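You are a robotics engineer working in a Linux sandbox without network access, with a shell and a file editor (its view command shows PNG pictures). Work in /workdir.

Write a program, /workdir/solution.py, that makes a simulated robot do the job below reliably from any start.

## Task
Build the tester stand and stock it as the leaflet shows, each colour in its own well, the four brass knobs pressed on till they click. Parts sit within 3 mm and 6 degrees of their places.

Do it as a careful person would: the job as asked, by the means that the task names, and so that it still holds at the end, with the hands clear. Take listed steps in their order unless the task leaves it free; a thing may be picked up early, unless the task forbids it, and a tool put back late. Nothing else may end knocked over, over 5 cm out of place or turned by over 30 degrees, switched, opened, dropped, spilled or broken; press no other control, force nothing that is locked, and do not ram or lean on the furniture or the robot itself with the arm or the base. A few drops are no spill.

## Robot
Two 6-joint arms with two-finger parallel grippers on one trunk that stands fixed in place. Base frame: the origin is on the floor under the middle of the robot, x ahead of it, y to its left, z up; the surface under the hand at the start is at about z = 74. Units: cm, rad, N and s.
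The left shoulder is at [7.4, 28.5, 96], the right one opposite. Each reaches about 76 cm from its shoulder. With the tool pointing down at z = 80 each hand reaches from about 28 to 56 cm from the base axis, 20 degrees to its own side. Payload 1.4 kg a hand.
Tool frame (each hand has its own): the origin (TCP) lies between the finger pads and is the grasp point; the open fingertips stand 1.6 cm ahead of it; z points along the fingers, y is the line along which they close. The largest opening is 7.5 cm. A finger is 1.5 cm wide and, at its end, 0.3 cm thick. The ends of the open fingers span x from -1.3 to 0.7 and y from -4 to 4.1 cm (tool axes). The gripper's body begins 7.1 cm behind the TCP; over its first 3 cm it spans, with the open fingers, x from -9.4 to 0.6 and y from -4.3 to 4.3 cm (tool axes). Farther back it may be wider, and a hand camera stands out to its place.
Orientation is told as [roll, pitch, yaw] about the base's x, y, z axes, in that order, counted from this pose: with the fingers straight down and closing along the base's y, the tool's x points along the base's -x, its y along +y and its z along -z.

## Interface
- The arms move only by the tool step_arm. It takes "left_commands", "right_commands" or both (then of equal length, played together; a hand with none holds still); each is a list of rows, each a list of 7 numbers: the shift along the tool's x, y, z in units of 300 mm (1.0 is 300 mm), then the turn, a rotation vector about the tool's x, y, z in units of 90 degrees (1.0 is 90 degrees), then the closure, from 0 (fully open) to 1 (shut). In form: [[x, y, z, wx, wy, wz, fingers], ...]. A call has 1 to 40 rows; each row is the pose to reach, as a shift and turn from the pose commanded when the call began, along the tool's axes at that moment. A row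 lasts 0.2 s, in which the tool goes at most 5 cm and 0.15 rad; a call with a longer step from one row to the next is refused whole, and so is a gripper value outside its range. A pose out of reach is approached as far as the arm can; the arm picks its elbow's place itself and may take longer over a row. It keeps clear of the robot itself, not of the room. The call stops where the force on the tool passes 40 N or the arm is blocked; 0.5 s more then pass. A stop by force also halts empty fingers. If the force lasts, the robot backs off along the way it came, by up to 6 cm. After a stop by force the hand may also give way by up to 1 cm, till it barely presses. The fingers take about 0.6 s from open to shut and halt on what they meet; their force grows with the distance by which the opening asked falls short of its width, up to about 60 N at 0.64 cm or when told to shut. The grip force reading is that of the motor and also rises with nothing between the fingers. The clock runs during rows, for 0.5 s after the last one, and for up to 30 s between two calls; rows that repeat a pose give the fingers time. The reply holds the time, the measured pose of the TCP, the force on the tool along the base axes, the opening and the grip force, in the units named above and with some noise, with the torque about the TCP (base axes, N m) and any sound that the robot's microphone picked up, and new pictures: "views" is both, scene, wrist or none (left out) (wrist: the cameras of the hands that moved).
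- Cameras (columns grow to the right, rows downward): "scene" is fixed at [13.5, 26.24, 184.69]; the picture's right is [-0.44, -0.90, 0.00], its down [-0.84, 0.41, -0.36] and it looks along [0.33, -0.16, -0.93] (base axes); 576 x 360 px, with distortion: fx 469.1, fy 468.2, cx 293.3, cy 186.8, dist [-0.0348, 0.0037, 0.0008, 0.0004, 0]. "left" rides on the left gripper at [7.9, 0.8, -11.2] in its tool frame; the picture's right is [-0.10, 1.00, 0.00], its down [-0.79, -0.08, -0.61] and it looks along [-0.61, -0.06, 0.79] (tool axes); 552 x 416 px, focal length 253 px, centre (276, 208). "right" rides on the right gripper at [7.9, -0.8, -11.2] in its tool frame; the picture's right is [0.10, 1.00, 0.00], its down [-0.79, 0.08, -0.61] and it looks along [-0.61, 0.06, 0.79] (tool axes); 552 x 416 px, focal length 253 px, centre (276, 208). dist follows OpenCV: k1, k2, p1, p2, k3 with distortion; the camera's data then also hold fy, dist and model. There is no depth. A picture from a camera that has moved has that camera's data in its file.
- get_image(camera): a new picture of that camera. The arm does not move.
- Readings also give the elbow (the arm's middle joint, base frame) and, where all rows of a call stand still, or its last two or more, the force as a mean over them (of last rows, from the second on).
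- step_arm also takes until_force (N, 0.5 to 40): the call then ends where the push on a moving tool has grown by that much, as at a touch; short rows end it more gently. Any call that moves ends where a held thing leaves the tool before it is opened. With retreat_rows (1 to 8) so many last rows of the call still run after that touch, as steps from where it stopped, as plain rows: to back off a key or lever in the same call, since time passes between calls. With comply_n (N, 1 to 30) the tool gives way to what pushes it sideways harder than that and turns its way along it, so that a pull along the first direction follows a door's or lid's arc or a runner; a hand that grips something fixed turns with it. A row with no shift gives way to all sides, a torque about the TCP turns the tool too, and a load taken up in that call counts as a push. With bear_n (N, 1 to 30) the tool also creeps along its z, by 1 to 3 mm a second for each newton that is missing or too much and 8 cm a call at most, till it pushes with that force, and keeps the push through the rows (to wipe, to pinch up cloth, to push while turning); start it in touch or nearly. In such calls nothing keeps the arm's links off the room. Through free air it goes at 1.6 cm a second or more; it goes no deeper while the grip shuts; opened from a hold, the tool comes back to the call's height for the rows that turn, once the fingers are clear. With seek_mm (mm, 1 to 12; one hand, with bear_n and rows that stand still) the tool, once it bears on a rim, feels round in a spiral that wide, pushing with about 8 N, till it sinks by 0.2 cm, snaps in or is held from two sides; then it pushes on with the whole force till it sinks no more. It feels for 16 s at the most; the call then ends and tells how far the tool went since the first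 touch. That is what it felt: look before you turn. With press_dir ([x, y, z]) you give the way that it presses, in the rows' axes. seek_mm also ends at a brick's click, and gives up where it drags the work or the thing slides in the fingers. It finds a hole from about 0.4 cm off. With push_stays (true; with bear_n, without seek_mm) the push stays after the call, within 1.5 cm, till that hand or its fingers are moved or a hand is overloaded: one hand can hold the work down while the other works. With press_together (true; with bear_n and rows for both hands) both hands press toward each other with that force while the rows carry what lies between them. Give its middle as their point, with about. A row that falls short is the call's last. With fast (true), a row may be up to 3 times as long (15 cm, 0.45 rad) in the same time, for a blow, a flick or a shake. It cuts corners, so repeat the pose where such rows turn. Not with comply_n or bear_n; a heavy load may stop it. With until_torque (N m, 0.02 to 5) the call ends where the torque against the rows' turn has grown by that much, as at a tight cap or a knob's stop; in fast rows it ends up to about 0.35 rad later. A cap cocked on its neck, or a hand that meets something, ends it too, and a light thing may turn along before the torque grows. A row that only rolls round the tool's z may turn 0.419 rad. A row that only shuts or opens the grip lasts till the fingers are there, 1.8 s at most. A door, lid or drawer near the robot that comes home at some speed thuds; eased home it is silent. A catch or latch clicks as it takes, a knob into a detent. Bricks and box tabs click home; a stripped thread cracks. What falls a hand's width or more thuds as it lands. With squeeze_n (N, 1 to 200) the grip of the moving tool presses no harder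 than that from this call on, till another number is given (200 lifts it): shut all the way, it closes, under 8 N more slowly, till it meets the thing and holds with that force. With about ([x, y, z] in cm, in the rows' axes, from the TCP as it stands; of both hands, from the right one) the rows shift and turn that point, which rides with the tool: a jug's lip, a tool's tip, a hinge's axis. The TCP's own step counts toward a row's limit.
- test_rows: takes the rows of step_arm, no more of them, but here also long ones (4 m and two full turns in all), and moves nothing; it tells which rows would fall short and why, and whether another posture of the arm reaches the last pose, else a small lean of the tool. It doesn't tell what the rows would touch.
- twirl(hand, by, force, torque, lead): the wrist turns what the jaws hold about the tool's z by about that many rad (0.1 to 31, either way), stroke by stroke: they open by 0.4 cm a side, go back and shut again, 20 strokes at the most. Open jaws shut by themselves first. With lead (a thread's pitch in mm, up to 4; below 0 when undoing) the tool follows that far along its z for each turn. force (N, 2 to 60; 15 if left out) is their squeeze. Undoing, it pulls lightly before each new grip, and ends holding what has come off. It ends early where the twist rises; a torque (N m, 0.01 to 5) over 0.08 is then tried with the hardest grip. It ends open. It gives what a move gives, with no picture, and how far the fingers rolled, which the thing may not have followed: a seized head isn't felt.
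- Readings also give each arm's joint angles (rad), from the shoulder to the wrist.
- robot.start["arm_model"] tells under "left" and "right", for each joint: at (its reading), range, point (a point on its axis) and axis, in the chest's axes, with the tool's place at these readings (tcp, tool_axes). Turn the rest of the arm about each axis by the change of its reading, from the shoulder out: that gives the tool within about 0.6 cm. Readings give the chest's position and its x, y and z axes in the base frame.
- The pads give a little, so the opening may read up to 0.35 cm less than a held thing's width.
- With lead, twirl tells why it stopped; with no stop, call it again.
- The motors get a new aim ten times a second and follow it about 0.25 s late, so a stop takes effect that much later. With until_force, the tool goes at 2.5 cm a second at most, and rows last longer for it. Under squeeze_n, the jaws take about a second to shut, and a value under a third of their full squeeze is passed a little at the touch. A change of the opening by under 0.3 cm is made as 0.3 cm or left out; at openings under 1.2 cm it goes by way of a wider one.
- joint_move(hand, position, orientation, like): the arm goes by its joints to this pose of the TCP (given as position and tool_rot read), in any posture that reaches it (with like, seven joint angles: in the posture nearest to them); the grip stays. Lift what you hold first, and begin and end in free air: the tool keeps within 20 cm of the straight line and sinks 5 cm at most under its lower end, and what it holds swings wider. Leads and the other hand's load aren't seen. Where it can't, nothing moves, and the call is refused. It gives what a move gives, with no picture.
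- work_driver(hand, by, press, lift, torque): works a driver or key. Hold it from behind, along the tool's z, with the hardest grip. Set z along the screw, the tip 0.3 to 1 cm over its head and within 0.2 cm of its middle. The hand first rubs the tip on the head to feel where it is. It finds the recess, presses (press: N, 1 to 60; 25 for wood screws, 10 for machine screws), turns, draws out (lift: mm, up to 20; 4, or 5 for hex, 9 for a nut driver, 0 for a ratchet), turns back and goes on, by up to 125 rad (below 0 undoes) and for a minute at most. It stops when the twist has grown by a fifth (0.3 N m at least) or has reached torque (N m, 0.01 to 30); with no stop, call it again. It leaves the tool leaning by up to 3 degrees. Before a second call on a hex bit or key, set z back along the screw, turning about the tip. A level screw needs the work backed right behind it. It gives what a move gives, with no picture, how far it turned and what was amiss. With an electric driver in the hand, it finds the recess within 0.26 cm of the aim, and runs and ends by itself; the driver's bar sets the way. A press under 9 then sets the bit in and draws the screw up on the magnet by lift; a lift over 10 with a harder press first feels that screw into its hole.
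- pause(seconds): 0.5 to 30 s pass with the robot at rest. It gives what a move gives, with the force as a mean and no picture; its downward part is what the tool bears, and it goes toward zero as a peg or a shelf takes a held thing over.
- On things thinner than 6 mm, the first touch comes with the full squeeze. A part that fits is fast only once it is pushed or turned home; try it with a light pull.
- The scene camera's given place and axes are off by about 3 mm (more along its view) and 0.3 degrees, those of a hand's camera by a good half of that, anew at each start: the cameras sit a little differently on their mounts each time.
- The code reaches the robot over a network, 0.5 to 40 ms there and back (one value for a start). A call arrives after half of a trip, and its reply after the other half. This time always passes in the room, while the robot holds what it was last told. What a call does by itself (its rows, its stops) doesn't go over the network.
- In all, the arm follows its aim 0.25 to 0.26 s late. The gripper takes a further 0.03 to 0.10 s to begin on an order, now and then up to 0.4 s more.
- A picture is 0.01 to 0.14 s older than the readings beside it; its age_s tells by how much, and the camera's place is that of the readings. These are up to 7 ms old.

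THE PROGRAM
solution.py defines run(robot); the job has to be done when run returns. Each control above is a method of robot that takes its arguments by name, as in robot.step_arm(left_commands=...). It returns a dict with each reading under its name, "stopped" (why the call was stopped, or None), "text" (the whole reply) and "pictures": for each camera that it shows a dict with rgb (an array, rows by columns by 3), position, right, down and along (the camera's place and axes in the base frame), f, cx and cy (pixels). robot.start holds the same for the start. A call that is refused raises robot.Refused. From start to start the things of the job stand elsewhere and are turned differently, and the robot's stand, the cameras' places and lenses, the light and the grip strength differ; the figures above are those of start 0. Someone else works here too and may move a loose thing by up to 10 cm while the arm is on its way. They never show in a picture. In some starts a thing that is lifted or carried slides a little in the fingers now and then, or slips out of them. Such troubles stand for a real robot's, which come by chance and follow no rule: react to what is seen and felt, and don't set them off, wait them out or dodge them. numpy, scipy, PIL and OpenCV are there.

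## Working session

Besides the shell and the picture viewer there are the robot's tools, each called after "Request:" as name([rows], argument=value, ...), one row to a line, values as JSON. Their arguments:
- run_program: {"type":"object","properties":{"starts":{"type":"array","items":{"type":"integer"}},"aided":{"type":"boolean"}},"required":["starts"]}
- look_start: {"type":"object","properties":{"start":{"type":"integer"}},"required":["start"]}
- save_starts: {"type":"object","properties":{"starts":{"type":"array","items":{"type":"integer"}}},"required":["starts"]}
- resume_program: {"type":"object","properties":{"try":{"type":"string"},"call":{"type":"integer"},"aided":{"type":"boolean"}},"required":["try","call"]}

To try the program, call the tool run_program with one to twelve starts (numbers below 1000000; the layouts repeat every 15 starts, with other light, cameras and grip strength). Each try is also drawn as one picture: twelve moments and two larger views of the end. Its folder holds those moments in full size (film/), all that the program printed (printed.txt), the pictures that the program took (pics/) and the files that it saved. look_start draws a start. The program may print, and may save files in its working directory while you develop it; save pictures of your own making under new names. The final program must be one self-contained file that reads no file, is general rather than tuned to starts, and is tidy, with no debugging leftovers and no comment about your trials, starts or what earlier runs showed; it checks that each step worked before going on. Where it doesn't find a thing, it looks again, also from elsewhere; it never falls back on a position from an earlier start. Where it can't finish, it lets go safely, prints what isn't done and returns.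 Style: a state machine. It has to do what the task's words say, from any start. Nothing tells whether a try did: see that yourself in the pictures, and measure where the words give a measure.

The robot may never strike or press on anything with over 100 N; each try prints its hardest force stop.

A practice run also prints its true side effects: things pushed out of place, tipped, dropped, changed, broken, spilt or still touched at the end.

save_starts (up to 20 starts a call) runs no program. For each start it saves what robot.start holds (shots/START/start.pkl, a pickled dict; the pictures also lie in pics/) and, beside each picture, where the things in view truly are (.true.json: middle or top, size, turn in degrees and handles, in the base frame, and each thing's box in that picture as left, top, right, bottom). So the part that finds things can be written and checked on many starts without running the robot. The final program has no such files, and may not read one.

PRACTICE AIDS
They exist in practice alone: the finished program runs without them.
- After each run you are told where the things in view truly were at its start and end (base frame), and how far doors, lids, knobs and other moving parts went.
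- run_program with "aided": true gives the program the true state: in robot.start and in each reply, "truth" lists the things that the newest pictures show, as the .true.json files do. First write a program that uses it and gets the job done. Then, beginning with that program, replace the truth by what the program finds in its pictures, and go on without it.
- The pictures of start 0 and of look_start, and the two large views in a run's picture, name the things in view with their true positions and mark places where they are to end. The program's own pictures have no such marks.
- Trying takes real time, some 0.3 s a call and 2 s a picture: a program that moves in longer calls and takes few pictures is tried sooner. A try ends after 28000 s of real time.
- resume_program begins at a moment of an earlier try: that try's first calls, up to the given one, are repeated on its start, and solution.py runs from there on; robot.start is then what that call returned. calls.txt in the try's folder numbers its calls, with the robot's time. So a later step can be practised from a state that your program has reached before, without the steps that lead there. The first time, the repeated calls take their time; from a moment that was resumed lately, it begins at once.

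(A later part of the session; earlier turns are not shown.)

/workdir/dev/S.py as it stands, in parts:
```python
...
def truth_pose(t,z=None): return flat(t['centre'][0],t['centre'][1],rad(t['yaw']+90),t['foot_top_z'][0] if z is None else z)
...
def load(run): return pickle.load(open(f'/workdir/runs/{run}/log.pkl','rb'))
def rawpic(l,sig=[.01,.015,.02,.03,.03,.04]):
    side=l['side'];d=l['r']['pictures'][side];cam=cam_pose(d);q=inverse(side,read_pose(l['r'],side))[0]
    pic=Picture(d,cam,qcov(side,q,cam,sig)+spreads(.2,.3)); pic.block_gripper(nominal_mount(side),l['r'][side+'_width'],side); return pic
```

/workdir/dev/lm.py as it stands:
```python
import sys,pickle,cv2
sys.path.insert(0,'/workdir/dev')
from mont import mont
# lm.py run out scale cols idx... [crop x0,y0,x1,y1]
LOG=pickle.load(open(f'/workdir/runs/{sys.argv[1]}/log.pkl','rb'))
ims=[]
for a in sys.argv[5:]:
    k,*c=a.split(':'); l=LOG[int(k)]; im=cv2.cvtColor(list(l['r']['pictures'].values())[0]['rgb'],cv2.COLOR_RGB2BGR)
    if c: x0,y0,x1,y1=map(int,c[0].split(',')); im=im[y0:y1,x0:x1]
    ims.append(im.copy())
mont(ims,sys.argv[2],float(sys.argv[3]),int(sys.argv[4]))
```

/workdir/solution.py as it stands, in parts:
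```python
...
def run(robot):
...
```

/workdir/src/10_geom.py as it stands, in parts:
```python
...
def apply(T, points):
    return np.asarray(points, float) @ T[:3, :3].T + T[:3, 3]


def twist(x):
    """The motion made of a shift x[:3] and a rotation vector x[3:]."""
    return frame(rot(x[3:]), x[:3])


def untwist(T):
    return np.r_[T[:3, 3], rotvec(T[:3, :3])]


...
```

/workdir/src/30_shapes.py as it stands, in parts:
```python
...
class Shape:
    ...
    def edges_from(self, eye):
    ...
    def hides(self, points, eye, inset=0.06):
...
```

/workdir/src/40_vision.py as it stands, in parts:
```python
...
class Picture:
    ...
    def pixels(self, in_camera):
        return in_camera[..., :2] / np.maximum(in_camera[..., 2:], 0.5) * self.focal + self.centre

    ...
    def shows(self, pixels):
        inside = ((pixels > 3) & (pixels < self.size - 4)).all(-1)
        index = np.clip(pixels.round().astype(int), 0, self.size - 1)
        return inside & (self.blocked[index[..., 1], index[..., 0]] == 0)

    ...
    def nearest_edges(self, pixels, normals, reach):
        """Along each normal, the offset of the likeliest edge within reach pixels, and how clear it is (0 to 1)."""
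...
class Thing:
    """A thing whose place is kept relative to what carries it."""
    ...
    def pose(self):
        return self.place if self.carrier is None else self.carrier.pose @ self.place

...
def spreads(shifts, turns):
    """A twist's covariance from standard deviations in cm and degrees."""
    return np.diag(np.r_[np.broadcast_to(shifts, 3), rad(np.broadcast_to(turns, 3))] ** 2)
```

View /workdir/start0/pics/000_scene.png

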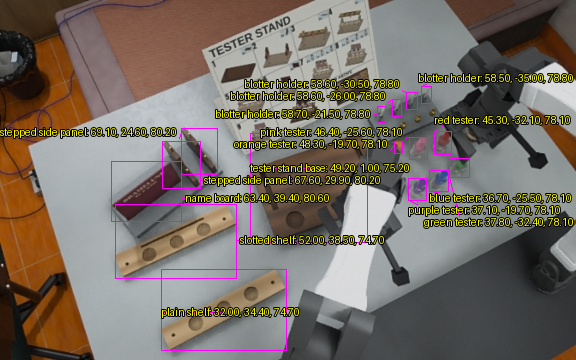

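```bash
cd /workdir && cat tmp/b.py tmp/cal4.py dev/mont.py; ls runs/003_start0/pics; python3 -c "
import json
d=json.load(open('shots/0/pics/000_scene.true.json'))
print(json.dumps(d)[:3000])"
```

```text
exec(open('dev/S.py').read())
import json
OUT=pickle.load(open('tmp/cal.pkl','rb'))
ims=[]
for st,side in ((2,'right'),(1,'right')):
  LOG=load(f'006_start{st}'); TR=json.load(open(f'shots/{st}/pics/000_scene.true.json'))['things']
  PN=[truth_pose(t) for t in TR if 'panel' in t['name']][1]
  best=[]
  for r in OUT[st]:
    if r['tag']!='pose' or r['share']<.9: continue
    pic=rawpic(LOG[r['k']]); T=inv(r['true'])@PN; px=pic.pixels(apply(T,[(x,-.6,z) for x in(-5.5,0,5.5) for z in(1,5,11)])); eye=inv(T)[:3,3]
    if pic.shows(px).mean()>.8: best.append((cv2.contourArea(cv2.convexHull(px.astype(np.float32))),r['k'],pic,T))
  best.sort(key=lambda a:-a[0]); print([b[:2] for b in best[:3]])
  for b in best[:1]: ims+=[rectify(b[2],b[3],(0,-.6,5),(1,0,0),(0,0,1),8,7,50,1)]
mont(ims,'tmp/a.png',1,2,rot=False)
exec(open('dev/S.py').read())
from scipy.optimize import least_squares
OUT=pickle.load(open('tmp/cal.pkl','rb'))
np.set_printoptions(precision=3,suppress=True,linewidth=170)
def collect(st,side):
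    LOG=load(f'006_start{st}'); D=[]
    for r in OUT[st]:
        if r['tag']!='pose' or r['side']!=side or r['share']<.86: continue
        pic=rawpic(LOG[r['k']]); pic.pose=r['true']; f=Fit(pic,[Thing('b',BASE,r['B'])],spreads(0,0)); E=f.visible_edges(f.x); T=f.guess
        P,px,n=f.project(T,E); s=pic.shows(px); E,px,n=E[s],px[s],n[s]; o,c=pic.nearest_edges(px,n,2); k=c>.3
        D.append((T,E[k],(px+o[:,None]*n)[k],n[k]))
    return D
def params(E,T):
    p=E[:,:3]; eye=inv(T)[:3,3]; out=np.c_[E[:,4],-E[:,3],0*E[:,0]]
    outer=(np.abs(p[:,0])>9.79)|(np.abs(p[:,1])>14.99); top=p[:,2]>2.39; bot=p[:,2]<.41
    slot=~outer&(np.abs(p[:,1])>11.5); well=~outer&~slot&(p[:,1]>5); hole=~outer&~slot&~well
    near=((eye-p)*out).sum(1)>0
    Z=np.array([0,0,1.])+0*p
    return [out*(outer&top&near)[:,None],out*(outer&top&~near)[:,None],Z*bot[:,None],out*(slot&near)[:,None],out*(slot&~near)[:,None],out*(well&near)[:,None],out*(well&~near)[:,None],out*(hole&near)[:,None],out*(hole&~near)[:,None],np.array([1.,0,0])*slot[:,None],np.array([1.,0,0])*(well|hole)[:,None]]
print('f% cx cy k1 | outer near, far, bottom z, slot near, far, well near, far, hole near, far, slot x, row x')
for st in (0,1,2):
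  for side in('left','right'):
    D=collect(st,side); G=[np.array(params(E,T)) for T,E,_,_ in D]; g=np.zeros(15); Ts=[d[0] for d in D]
    for it in range(8):
        H=np.diag([1/.02**2,1/4,1/4,1/.02**2]+[1/.1**2]*11); b=-H@g; rs=[];Bk=[]
        for i,((_,E,tg,n),Gi) in enumerate(zip(D,G)):
            def r(x,gg):
                P=apply(twist(x)@Ts[i],E[:,:3]+np.tensordot(gg[4:],Gi,1)); u=P[:,:2]/P[:,2:]; u=u*(1+gg[3]*(u**2).sum(1))[:,None]
                return ((tg-(u*253.3*(1+gg[0])+[275.5+gg[1],207.5+gg[2]]))*n).sum(1)
            r0=r(np.zeros(6),g); A=-np.array([(r(e*1e-5,g)-r0)/1e-5 for e in np.eye(6)]).T; B=-np.array([(r(np.zeros(6),g+e*1e-5)-r0)/1e-5 for e in np.eye(15)]).T
            w=1/(1+(r0/.3)**2)/.3**2; AA=np.linalg.inv(A.T@(A*w[:,None])); AB=A.T@(B*w[:,None]); H=H+B.T@(B*w[:,None])-AB.T@AA@AB; b=b+B.T@(w*r0)-AB.T@AA@(A.T@(w*r0)); rs+=list(r0); Bk.append((AA,AB,A.T@(w*r0)))
        dg=np.linalg.solve(H,b); g=g+dg
        for i,(AA,AB,a) in enumerate(Bk): Ts[i]=twist(AA@(a-AB@dg))@Ts[i]
    print(st,side,len(D),g*([100]+[1]*14),np.median(np.abs(rs)).round(3))
import cv2,numpy as np,sys
def mont(files,out,scale=1.5,cols=2,rot=True,crop=None,label=True):
    ims=[]
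    for f in files:
        im=cv2.imread(f) if isinstance(f,str) else f
        if crop: im=im[crop[1]:crop[3],crop[0]:crop[2]]
        if rot: im=cv2.rotate(im,cv2.ROTATE_180)
        im=cv2.resize(im,None,fx=scale,fy=scale,interpolation=cv2.INTER_CUBIC)
        if isinstance(f,str) and label: cv2.putText(im,f.split('/')[-1],(5,15),0,.5,(0,255,255),1)
        ims.append(im)
    H=max(i.shape[0] for i in ims);W=max(i.shape[1] for i in ims)
    ims=[cv2.copyMakeBorder(i,0,H-i.shape[0],0,W-i.shape[1],0) for i in ims]
    while len(ims)%cols: ims.append(ims[0]*0)
    cv2.imwrite(out,np.vstack([np.hstack(ims[i:i+cols]) for i in range(0,len(ims),cols)]))
if __name__=='__main__':
    mont(sys.argv[4:],sys.argv[1],float(sys.argv[2]),int(sys.argv[3]))
000_left.json
000_left.png
000_right.json
000_right.png
000_scene.json
000_scene.png
004_left.json
004_left.png
007_left.json
007_left.png
009_left.json
009_left.png
011_left.json
011_left.png
013_left.json
013_left.png
016_left.json
016_left.png
018_left.json
018_left.png
020_left.json
020_left.png
022_left.json
022_left.png
025_left.json
025_left.png
028_left.json
028_left.png
030_left.json
030_left.png
033_left.json
033_left.png
036_left.json
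036_left.png
039_left.json
039_left.png
041_left.json
041_left.png
043_left.json
043_left.png
046_left.json
046_left.png
050_right.json
050_right.png
052_right.json
052_right.png
054_right.json
054_right.png
{"time_s": 0.0, "things": [{"name": "tester stand base", "centre": [49.2, 1.0, 75.2], "size": [30.0, 19.6, 2.4], "yaw": -96.0, "tilt": 0, "foot_top_z": [74.0, 76.4], "box": [250, 133, 367, 242]}, {"name": "stepped side panel", "centre": [67.6, 29.9, 80.2], "size": [1.2, 11.0, 11.2], "yaw": -75.0, "tilt": 0, "foot_top_z": [74.6, 85.8], "box": [162, 141, 200, 188]}, {"name": "stepped side panel", "centre": [69.1, 24.6, 80.2], "size": [1.2, 11.0, 11.2], "yaw": -75.0, "tilt": 0, "foot_top_z": [74.6, 85.8], "box": [181, 128, 217, 174]}, {"name": "plain shelf", "centre": [32.0, 34.4, 74.7], "size": [29.0, 5.0, 1.4], "yaw": -88.0, "tilt": 0, "foot_top_z": [74.0, 75.4], "box": [161, 269, 286, 350]}, {"name": "slotted shelf", "centre": [52.0, 38.5, 74.7], "size": [29.0, 5.6, 1.4], "yaw": -90.0, "tilt": 0, "foot_top_z": [74.0, 75.4], "box": [115, 204, 236, 278]}, {"name": "name board", "centre": [63.4, 39.4, 80.6], "size": [16.0, 0.4, 12.5], "yaw": -75.0, "tilt": 0, "foot_top_z": [74.4, 86.9], "box": [111, 161, 181, 221]}, {"name": "pink tester", "centre": [46.4, -25.6, 78.1], "size": [3.1, 3.1, 8.2], "yaw": 110.0, "tilt": 0, "foot_top_z": [74.0, 82.2], "box": [409, 137, 427, 159]}, {"name": "purple tester", "centre": [37.1, -19.7, 78.1], "size": [3.1, 3.1, 8.2], "yaw": -57.0, "tilt": 0, "foot_top_z": [74.0, 82.2], "box": [408, 178, 426, 200]}, {"name": "red tester", "centre": [45.3, -32.1, 78.1], "size": [3.1, 3.1, 8.2], "yaw": 172.0, "tilt": 0, "foot_top_z": [74.0, 82.2], "box": [434, 131, 451, 154]}, {"name": "green tester", "centre": [37.8, -32.4, 78.1], "size": [3.1, 3.1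, 8.2], "yaw": 36.0, "tilt": 0, "foot_top_z": [74.0, 82.2], "box": [449, 158, 469, 177]}, {"name": "orange tester", "centre": [48.3, -19.7, 78.1], "size": [3.1, 3.1, 8.2], "yaw": 53.0, "tilt": 0, "foot_top_z": [74.0, 82.2], "box": [394, 141, 402, 153]}, {"name": "blue tester", "centre": [36.7, -25.5, 78.1], "size": [3.1, 3.1, 8.2], "yaw": -30.0, "tilt": 0, "foot_top_z": [74.0, 82.2], "box": [429, 170, 448, 191]}, {"name": "blotter holder", "centre": [58.7, -21.5, 78.8], "size": [1.2, 1.2, 8.4], "yaw": -91.0, "tilt": 0, "foot_top_z": [74.6, 83.0], "box": [377, 106, 385, 122]}, {"name": "blotter holder", "centre": [58.6, -26.0, 78.8], "size": [1.2, 1.2, 8.4], "yaw": -91.0, "tilt": 0, "foot_top_z": [74.6, 83.0], "box": [392, 99, 401, 116]}, {"name": "blotter holder", "centre": [58.6, -30.5, 78.8], "size": [1.2, 1.2, 8.4], "yaw": -91.0, "tilt": 0, "foot_top_z": [74.6, 83.0], "box": [406, 92, 417, 109]}, {"name": "blotter holder", "centre": [58.5, -35.0, 78.8], "size": [1.2, 1.2, 8.4], "yaw": -91.0, "tilt": 0, "foot_top_z": [74.6, 83.0], "box": [421, 86, 431, 103]}]}
```

```bash
cd /workdir && python3 dev/lm.py 005_start0 tmp/a.png 1.2 3 33 35 37 39 41 43 && python3 dev/lm.py 005_start0 tmp/b.png 1.2 3 45 47 49 51 53 55  && python3 dev/lm.py 005_start0 tmp/c.png 1.2 3 59 61 63 65 67 69 71 73 57
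```

```text
(no output)
```

View /workdir/tmp/a.png

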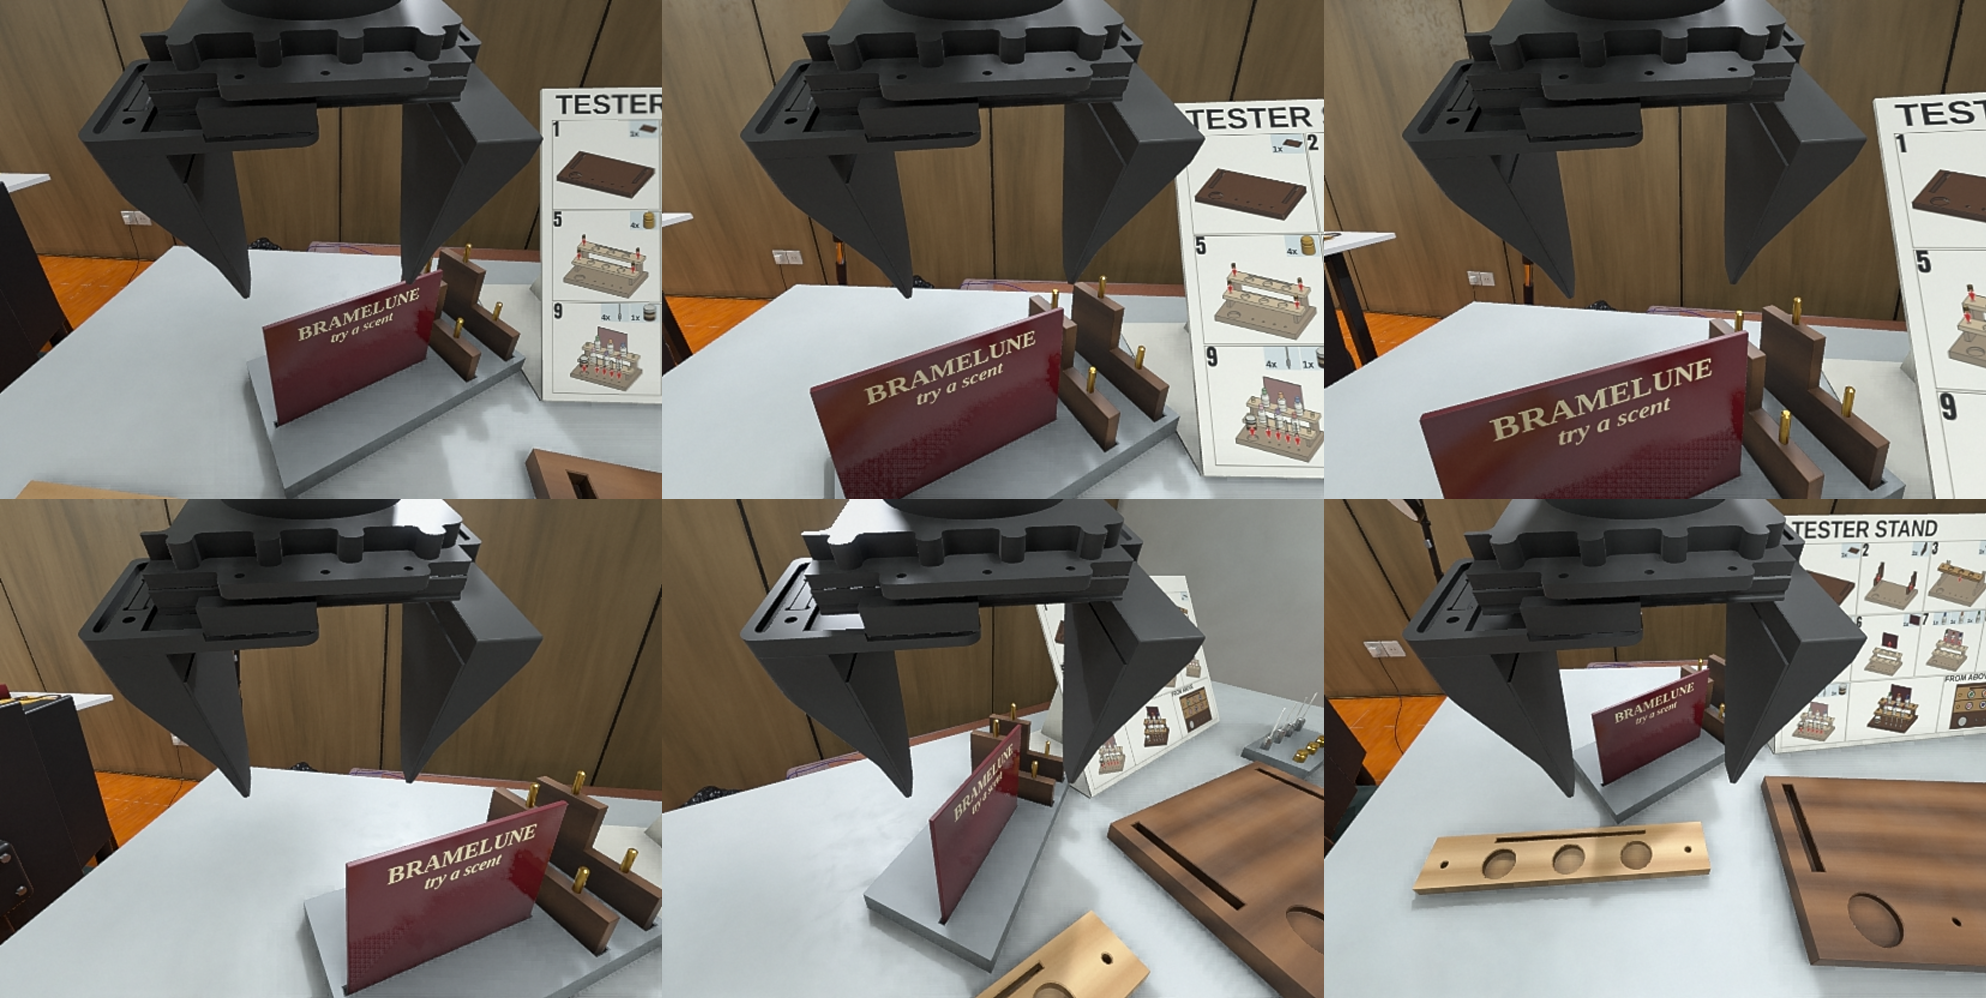

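View /workdir/tmp/b.png

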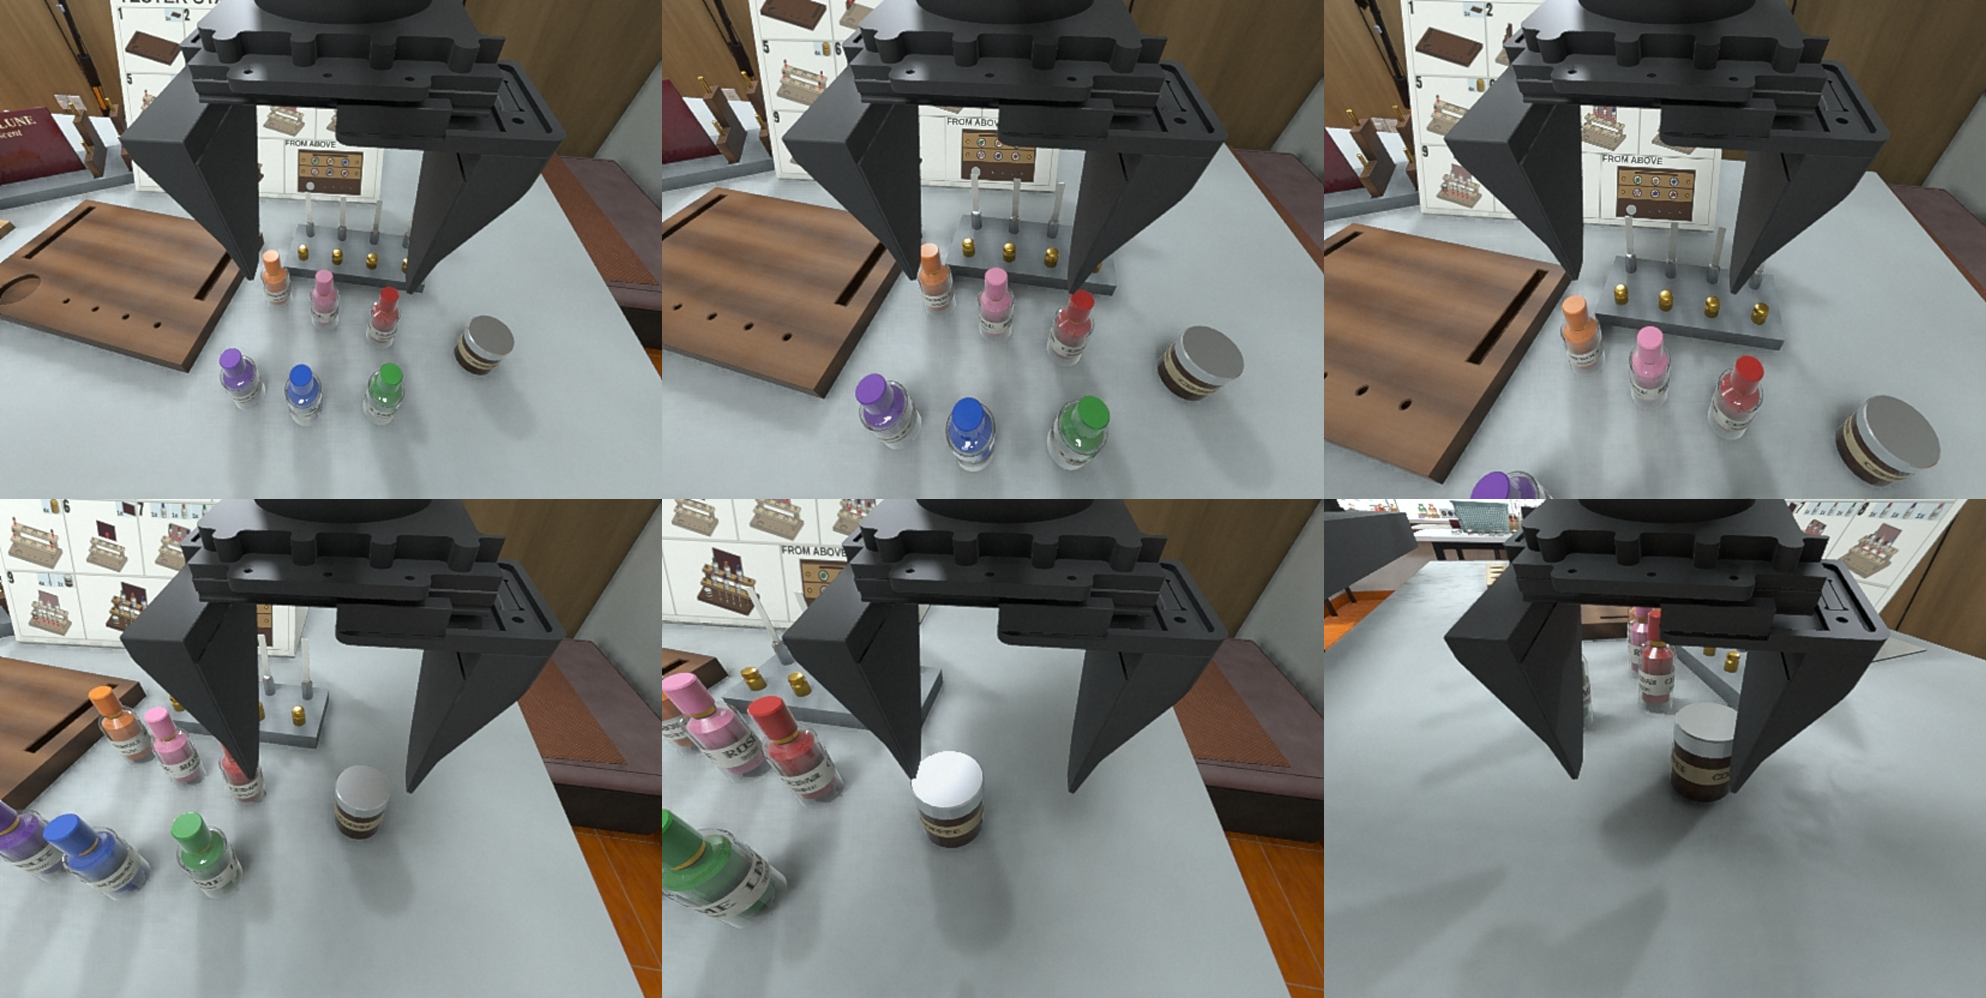

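View /workdir/tmp/c.png

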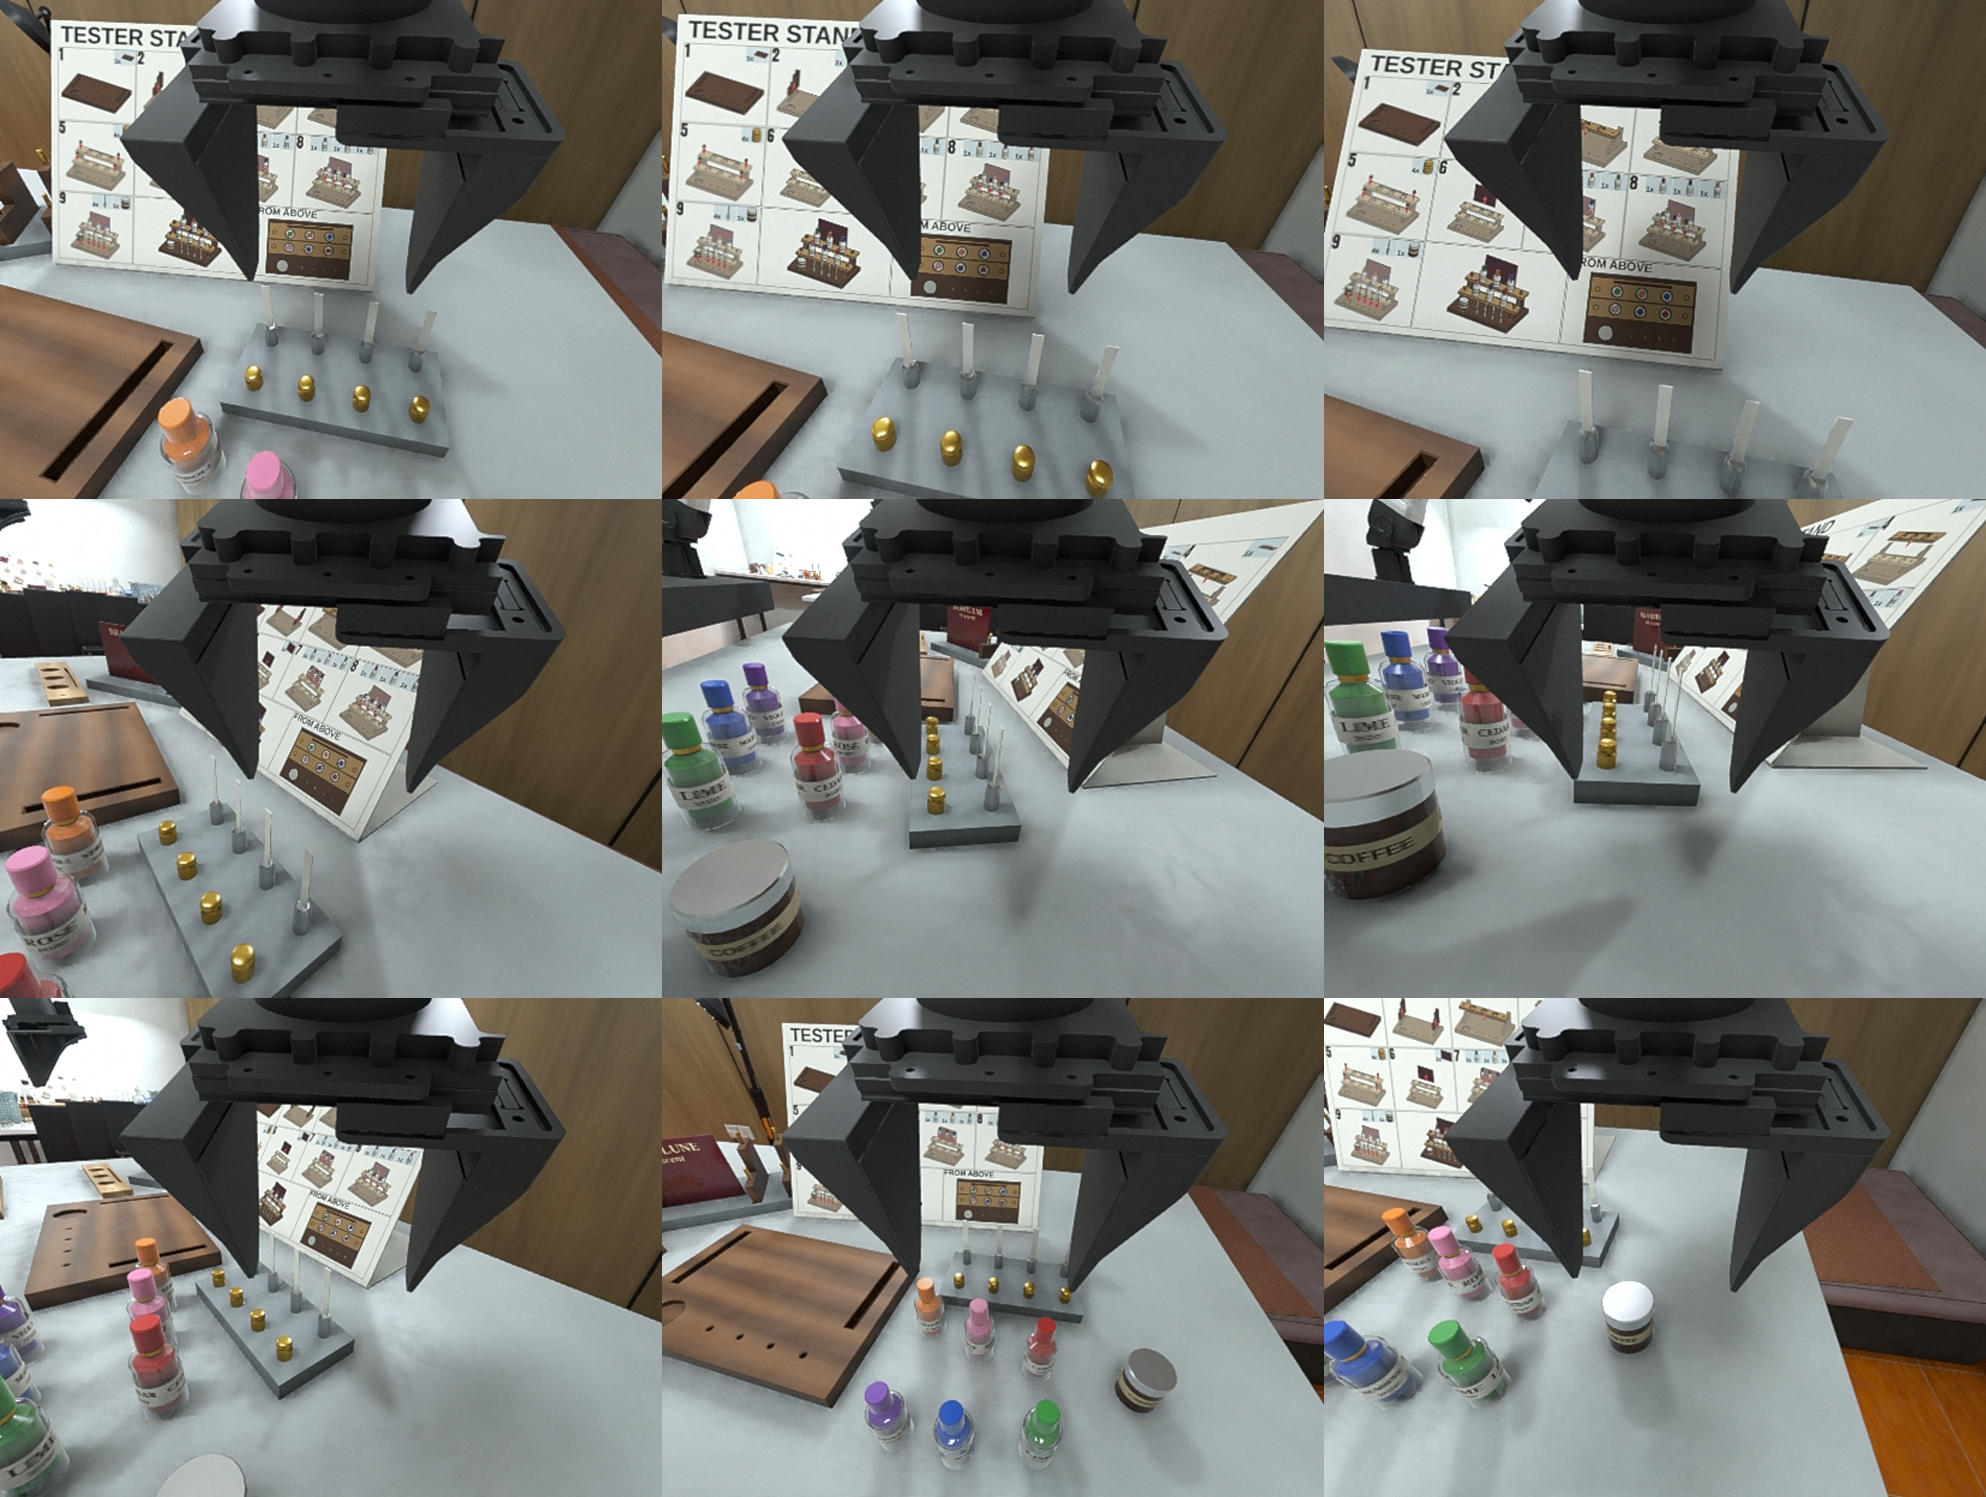

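```bash
cd /workdir && cat > dev/meas.py <<'E'
# joint fit of scene parameters and one camera pose per picture
def scene_edges(things,eye):
    E=[]
    for t in things:
        own=t.shape.edges_from(apply(inv(t.pose),eye)); E.append(np.hstack([apply(t.pose,own[:,:3]),own[:,3:]@t.pose[:3,:3].T]))
    return np.vstack(E)
def measure(build,P,pics,reaches=(5,4,3,2,2,1.5,1.5),others=(),quiet=False):
    names=list(P); p0=np.array([P[k][0] for k in names],float); sig=np.array([P[k][1] for k in names],float); p=p0.copy()
    cams=[pic.pose.copy() for pic in pics]
    for reach in reaches:
        th=build(**dict(zip(names,p))); dth=[build(**dict(zip(names,p+1e-7*e))) for e in np.eye(len(p))]
        H=np.diag(1/sig**2); b=H@(p0-p); back=[]; sh=[]
        for pic,C in zip(pics,cams):
            eye=C[:3,3]; E=scene_edges(th,eye); keep=np.ones(len(E),bool)
            D=[scene_edges(d,eye) for d in dth]; D=np.array([(d[:,:3]-E[:,:3])/1e-7 if len(d)==len(E) else 0*E[:,:3] for d in D])
            for t in list(th)+list(others): B=inv(t.pose); keep&=~t.shape.hides(apply(B,E[:,:3]),apply(B,eye))
            T=inv(C); pts=apply(T,E[:,:3]); px=pic.pixels(pts); al=pic.pixels(pts+.01*E[:,3:]@T[:3,:3].T)-px; al/=norm(al,axis=1,keepdims=True)+1e-12; n=al[:,::-1]*(-1,1)
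            keep&=pic.shows(px)&(pts[:,2]>1); pts,px,n,D=pts[keep],px[keep],n[keep],D[:,keep]
            o,c=pic.nearest_edges(px,n,reach); w=c/(1+(o/(.3*reach))**2)/(.4*reach)**2
            pull=np.c_[n,-(n*pts[:,:2]).sum(1)/pts[:,2]]*pic.focal/pts[:,2:]
            A=np.c_[-pull,-np.cross(pts,pull)]; Bm=((pull@T[:3,:3])[None]*D).sum(2).T
            I=np.linalg.inv(pic.covariance); x=untwist(inv(pic.pose)@C)
            AA=np.linalg.inv(A.T@(A*w[:,None])+I); AB=A.T@(Bm*w[:,None]); a=A.T@(w*o)-I@x
            H=H+Bm.T@(Bm*w[:,None])-AB.T@AA@AB; b=b+Bm.T@(w*o)-AB.T@AA@a; back.append((AA,AB,a)); sh.append(((np.abs(o)<.8)&(c>.1)).mean())
        d=np.linalg.solve(H,b); p=p+d
        cams=[C@twist(AA@(a-AB@d)) for C,(AA,AB,a) in zip(cams,back)]
    sd=np.sqrt(np.diag(np.linalg.inv(H)))
    if not quiet: print(' '.join(f'{k}={v:.3f}±{s:.3f}' for k,v,s in zip(names,p,sd))); print('share',np.array(sh))
    return dict(zip(names,p)),cams
def show(pic,C,things,k=2,crop=True,others=()):
    im=cv2.resize(cv2.cvtColor((255*(pic.rgb/255.)**.8).astype(np.uint8),cv2.COLOR_RGB2BGR),None,fx=k,fy=k,interpolation=cv2.INTER_CUBIC); eye=C[:3,3]
    E=scene_edges(things,eye)
    for t in list(things)+list(others): B=inv(t.pose); E=E[~t.shape.hides(apply(B,E[:,:3]),apply(B,eye))]
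    T=inv(C); pts=apply(T,E[:,:3]); px=pic.pixels(pts); al=pic.pixels(pts+.01*E[:,3:]@T[:3,:3].T)-px; al/=norm(al,axis=1,keepdims=True)+1e-12; n=al[:,::-1]*(-1,1)
    s=pic.shows(px)&(pts[:,2]>1); px,n=px[s],n[s]
    if not len(px): return im[:10,:10]
    o,c=pic.nearest_edges(px,n,1.5)
    for q,oo,cc in zip(px,o,c): cv2.circle(im,tuple(((q+.5)*k-.5).round().astype(int)),1,(0,255,0) if abs(oo)<.8 and cc>.1 else (255,0,255),-1)
    if crop: lo=np.maximum((px.min(0)-12)*k,0).astype(int); hi=((px.max(0)+12)*k).astype(int); im=im[lo[1]:hi[1],lo[0]:hi[0]]
    return im
def located(l,B,search=3000):
    pic=rawpic(l); f=Fit(pic,[Thing('b',BASE,B)],spreads(0,0)).run(search); return pic,f
E
cat > tmp/m1.py <<'E'
exec(open('dev/S.py').read()); exec(open('dev/meas.py').read())
LOG=load('005_start0')
tr=[t for l in LOG if l['truth'] for t in l['truth'] if 'base' in t['name']]
print(tr[0],tr[-1]); B=truth_pose(tr[-1])
out={}
for k,l in enumerate(LOG):
    if not l['r'].get('pictures'): continue
    pic,f=located(l,B); out[k]=(f.camera,f.spread[:6,:6],f.share,f.count); print(k,l['side'],round(f.share,2),f.count,round(f.surprise,1),f.x[:3],np.degrees(f.x[3:6]))
pickle.dump(out,open('tmp/cams5.pkl','wb'))
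E
python3 tmp/m1.py
```

```text
{'name': 'tester stand base', 'centre': [49.2, 1.0, 75.2], 'size': [30.0, 19.6, 2.4], 'yaw': -96.0, 'tilt': 0, 'foot_top_z': [74.0, 76.4]} {'name': 'tester stand base', 'centre': [49.2, 1.0, 75.2], 'size': [30.0, 19.6, 2.4], 'yaw': -96.0, 'tilt': 0, 'foot_top_z': [74.0, 76.4]}
1 left 0.88 312 2.6 [-0.23  0.37  0.21] [ 1.25  1.73 -1.42]
3 left 0.88 138 1.5 [-0.1  -0.02  0.38] [ 0.68  0.89 -1.61]
5 left 0.91 111 1.4 [ 0.1  -0.21  0.3 ] [ 0.4   0.81 -1.84]
7 left 0.95 213 2.4 [-0.05  0.08  0.18] [ 1.56  1.28 -1.59]
9 left 0.91 183 2.9 [ 0.06 -0.01  0.02] [ 1.63  0.91 -2.36]
11 left 0.95 350 2.0 [-0.25  0.27  0.29] [ 1.1   1.57 -1.23]
13 left 0.98 186 2.3 [-0.37  0.46  0.21] [ 0.97  0.92 -2.12]
15 left 0.95 114 2.3 [-0.54  0.48  0.32] [ 0.66  1.06 -2.03]
17 left 0.88 88 1.6 [-0.77 -0.22  0.35] [ 0.07  0.75 -3.17]
19 left 0.98 83 2.0 [-0.55  0.4   0.12] [ 0.77  1.88 -1.84]
21 left 0.0 0 0.0 [0. 0. 0.] [0. 0. 0.]
23 left 0.96 55 1.6 [-0.93 -0.12  0.26] [ 0.32  1.77 -2.85]
25 left 0.0 0 0.0 [0. 0. 0.] [0. 0. 0.]
27 left 0.84 135 1.8 [-0.29 -0.03  0.22] [ 0.76  1.5  -2.56]
29 left 0.0 0 0.0 [0. 0. 0.] [0. 0. 0.]
31 left 0.98 166 1.9 [-0.27  0.12  0.07] [ 1.14  1.25 -2.17]
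33 left 0.95 40 1.0 [-0.3  -0.04 -0.08] [ 0.58  1.15 -1.93]
35 left 0.8 20 3.0 [ 1.17 -0.82 -0.45] [ 2.81 -3.82  5.47]
37 left 0.0 0 0.0 [0. 0. 0.] [0. 0. 0.]
39 left 0.0 0 0.0 [0. 0. 0.] [0. 0. 0.]
41 left 0.99 238 1.8 [-0.56  0.01  0.18] [ 0.78  0.81 -2.59]
43 left 0.99 275 2.1 [-0.29  0.25  0.15] [ 1.06  1.   -2.16]
45 right 0.99 324 3.4 [-0.41 -0.61 -0.53] [-1.61  2.   -2.37]
47 right 0.99 261 3.4 [-0.55 -0.57 -0.51] [-1.52  1.83 -2.17]
49 right 0.92 254 3.0 [-0.64 -0.38 -0.49] [-1.23  1.94 -2.13]
51 right 0.87 162 2.0 [-1.   -0.24  0.05] [-0.97  2.33 -2.55]
53 right 0.66 50 1.5 [-0.53  0.06  0.09] [-0.38  2.16 -2.71]
55 right 0.57 63 2.6 [-1.32  0.72  0.14] [-3.43 -1.08 -3.57]
57 right 0.89 143 1.9 [-0.89 -0.31  0.27] [-1.07  2.26 -2.56]
59 right 0.91 151 2.5 [-1.08 -0.1  -0.35] [-0.64  2.91 -1.93]
61 right 0.89 95 2.2 [-0.99 -0.11 -0.23] [-0.36  2.96 -1.85]
63 right 0.9 48 1.3 [-0.52 -0.04 -0.09] [ 0.15  2.1  -2.15]
65 right 0.92 256 3.2 [-0.37 -0.22 -0.24] [-0.67  1.33 -3.23]
67 right 0.85 210 3.1 [-0.42  0.54 -0.49] [ 0.91  1.29 -3.8 ]
69 right 0.71 299 4.5 [0.25 0.21 0.07] [ 1.01  7.09 -1.2 ]
71 right 0.93 320 3.0 [-0.57 -0.19 -0.68] [-0.48  1.21 -3.42]
73 right 0.99 346 3.2 [-0.51 -0.5  -0.56] [-1.55  1.79 -2.21]
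76 left 0.92 199 1.7 [-0.55 -0.18 -0.36] [ 0.35  1.34 -3.1 ]
78 left 0.5 105 2.0 [-0.55 -0.34 -0.89] [ 3.19  2.35 -1.74]
80 left 0.42 106 2.1 [-1.   -0.19 -1.11] [ 3.09  1.72 -2.35]
81 right 1.0 439 3.3 [-0.33 -0.51 -0.52] [-1.48  2.03 -2.19]
83 left 1.0 439 1.5 [-0.33  0.01  0.01] [ 0.97  0.61 -2.27]
```

```bash
cd /workdir && python3 dev/lm.py 005_start0 tmp/a.png 5 3 67:240,110,360,250 69:230,170,350,310 65:250,10,430,150 67:420,130,552,290 69:430,70,552,290 55:180,150,300,320
```

```text
(no output)
```

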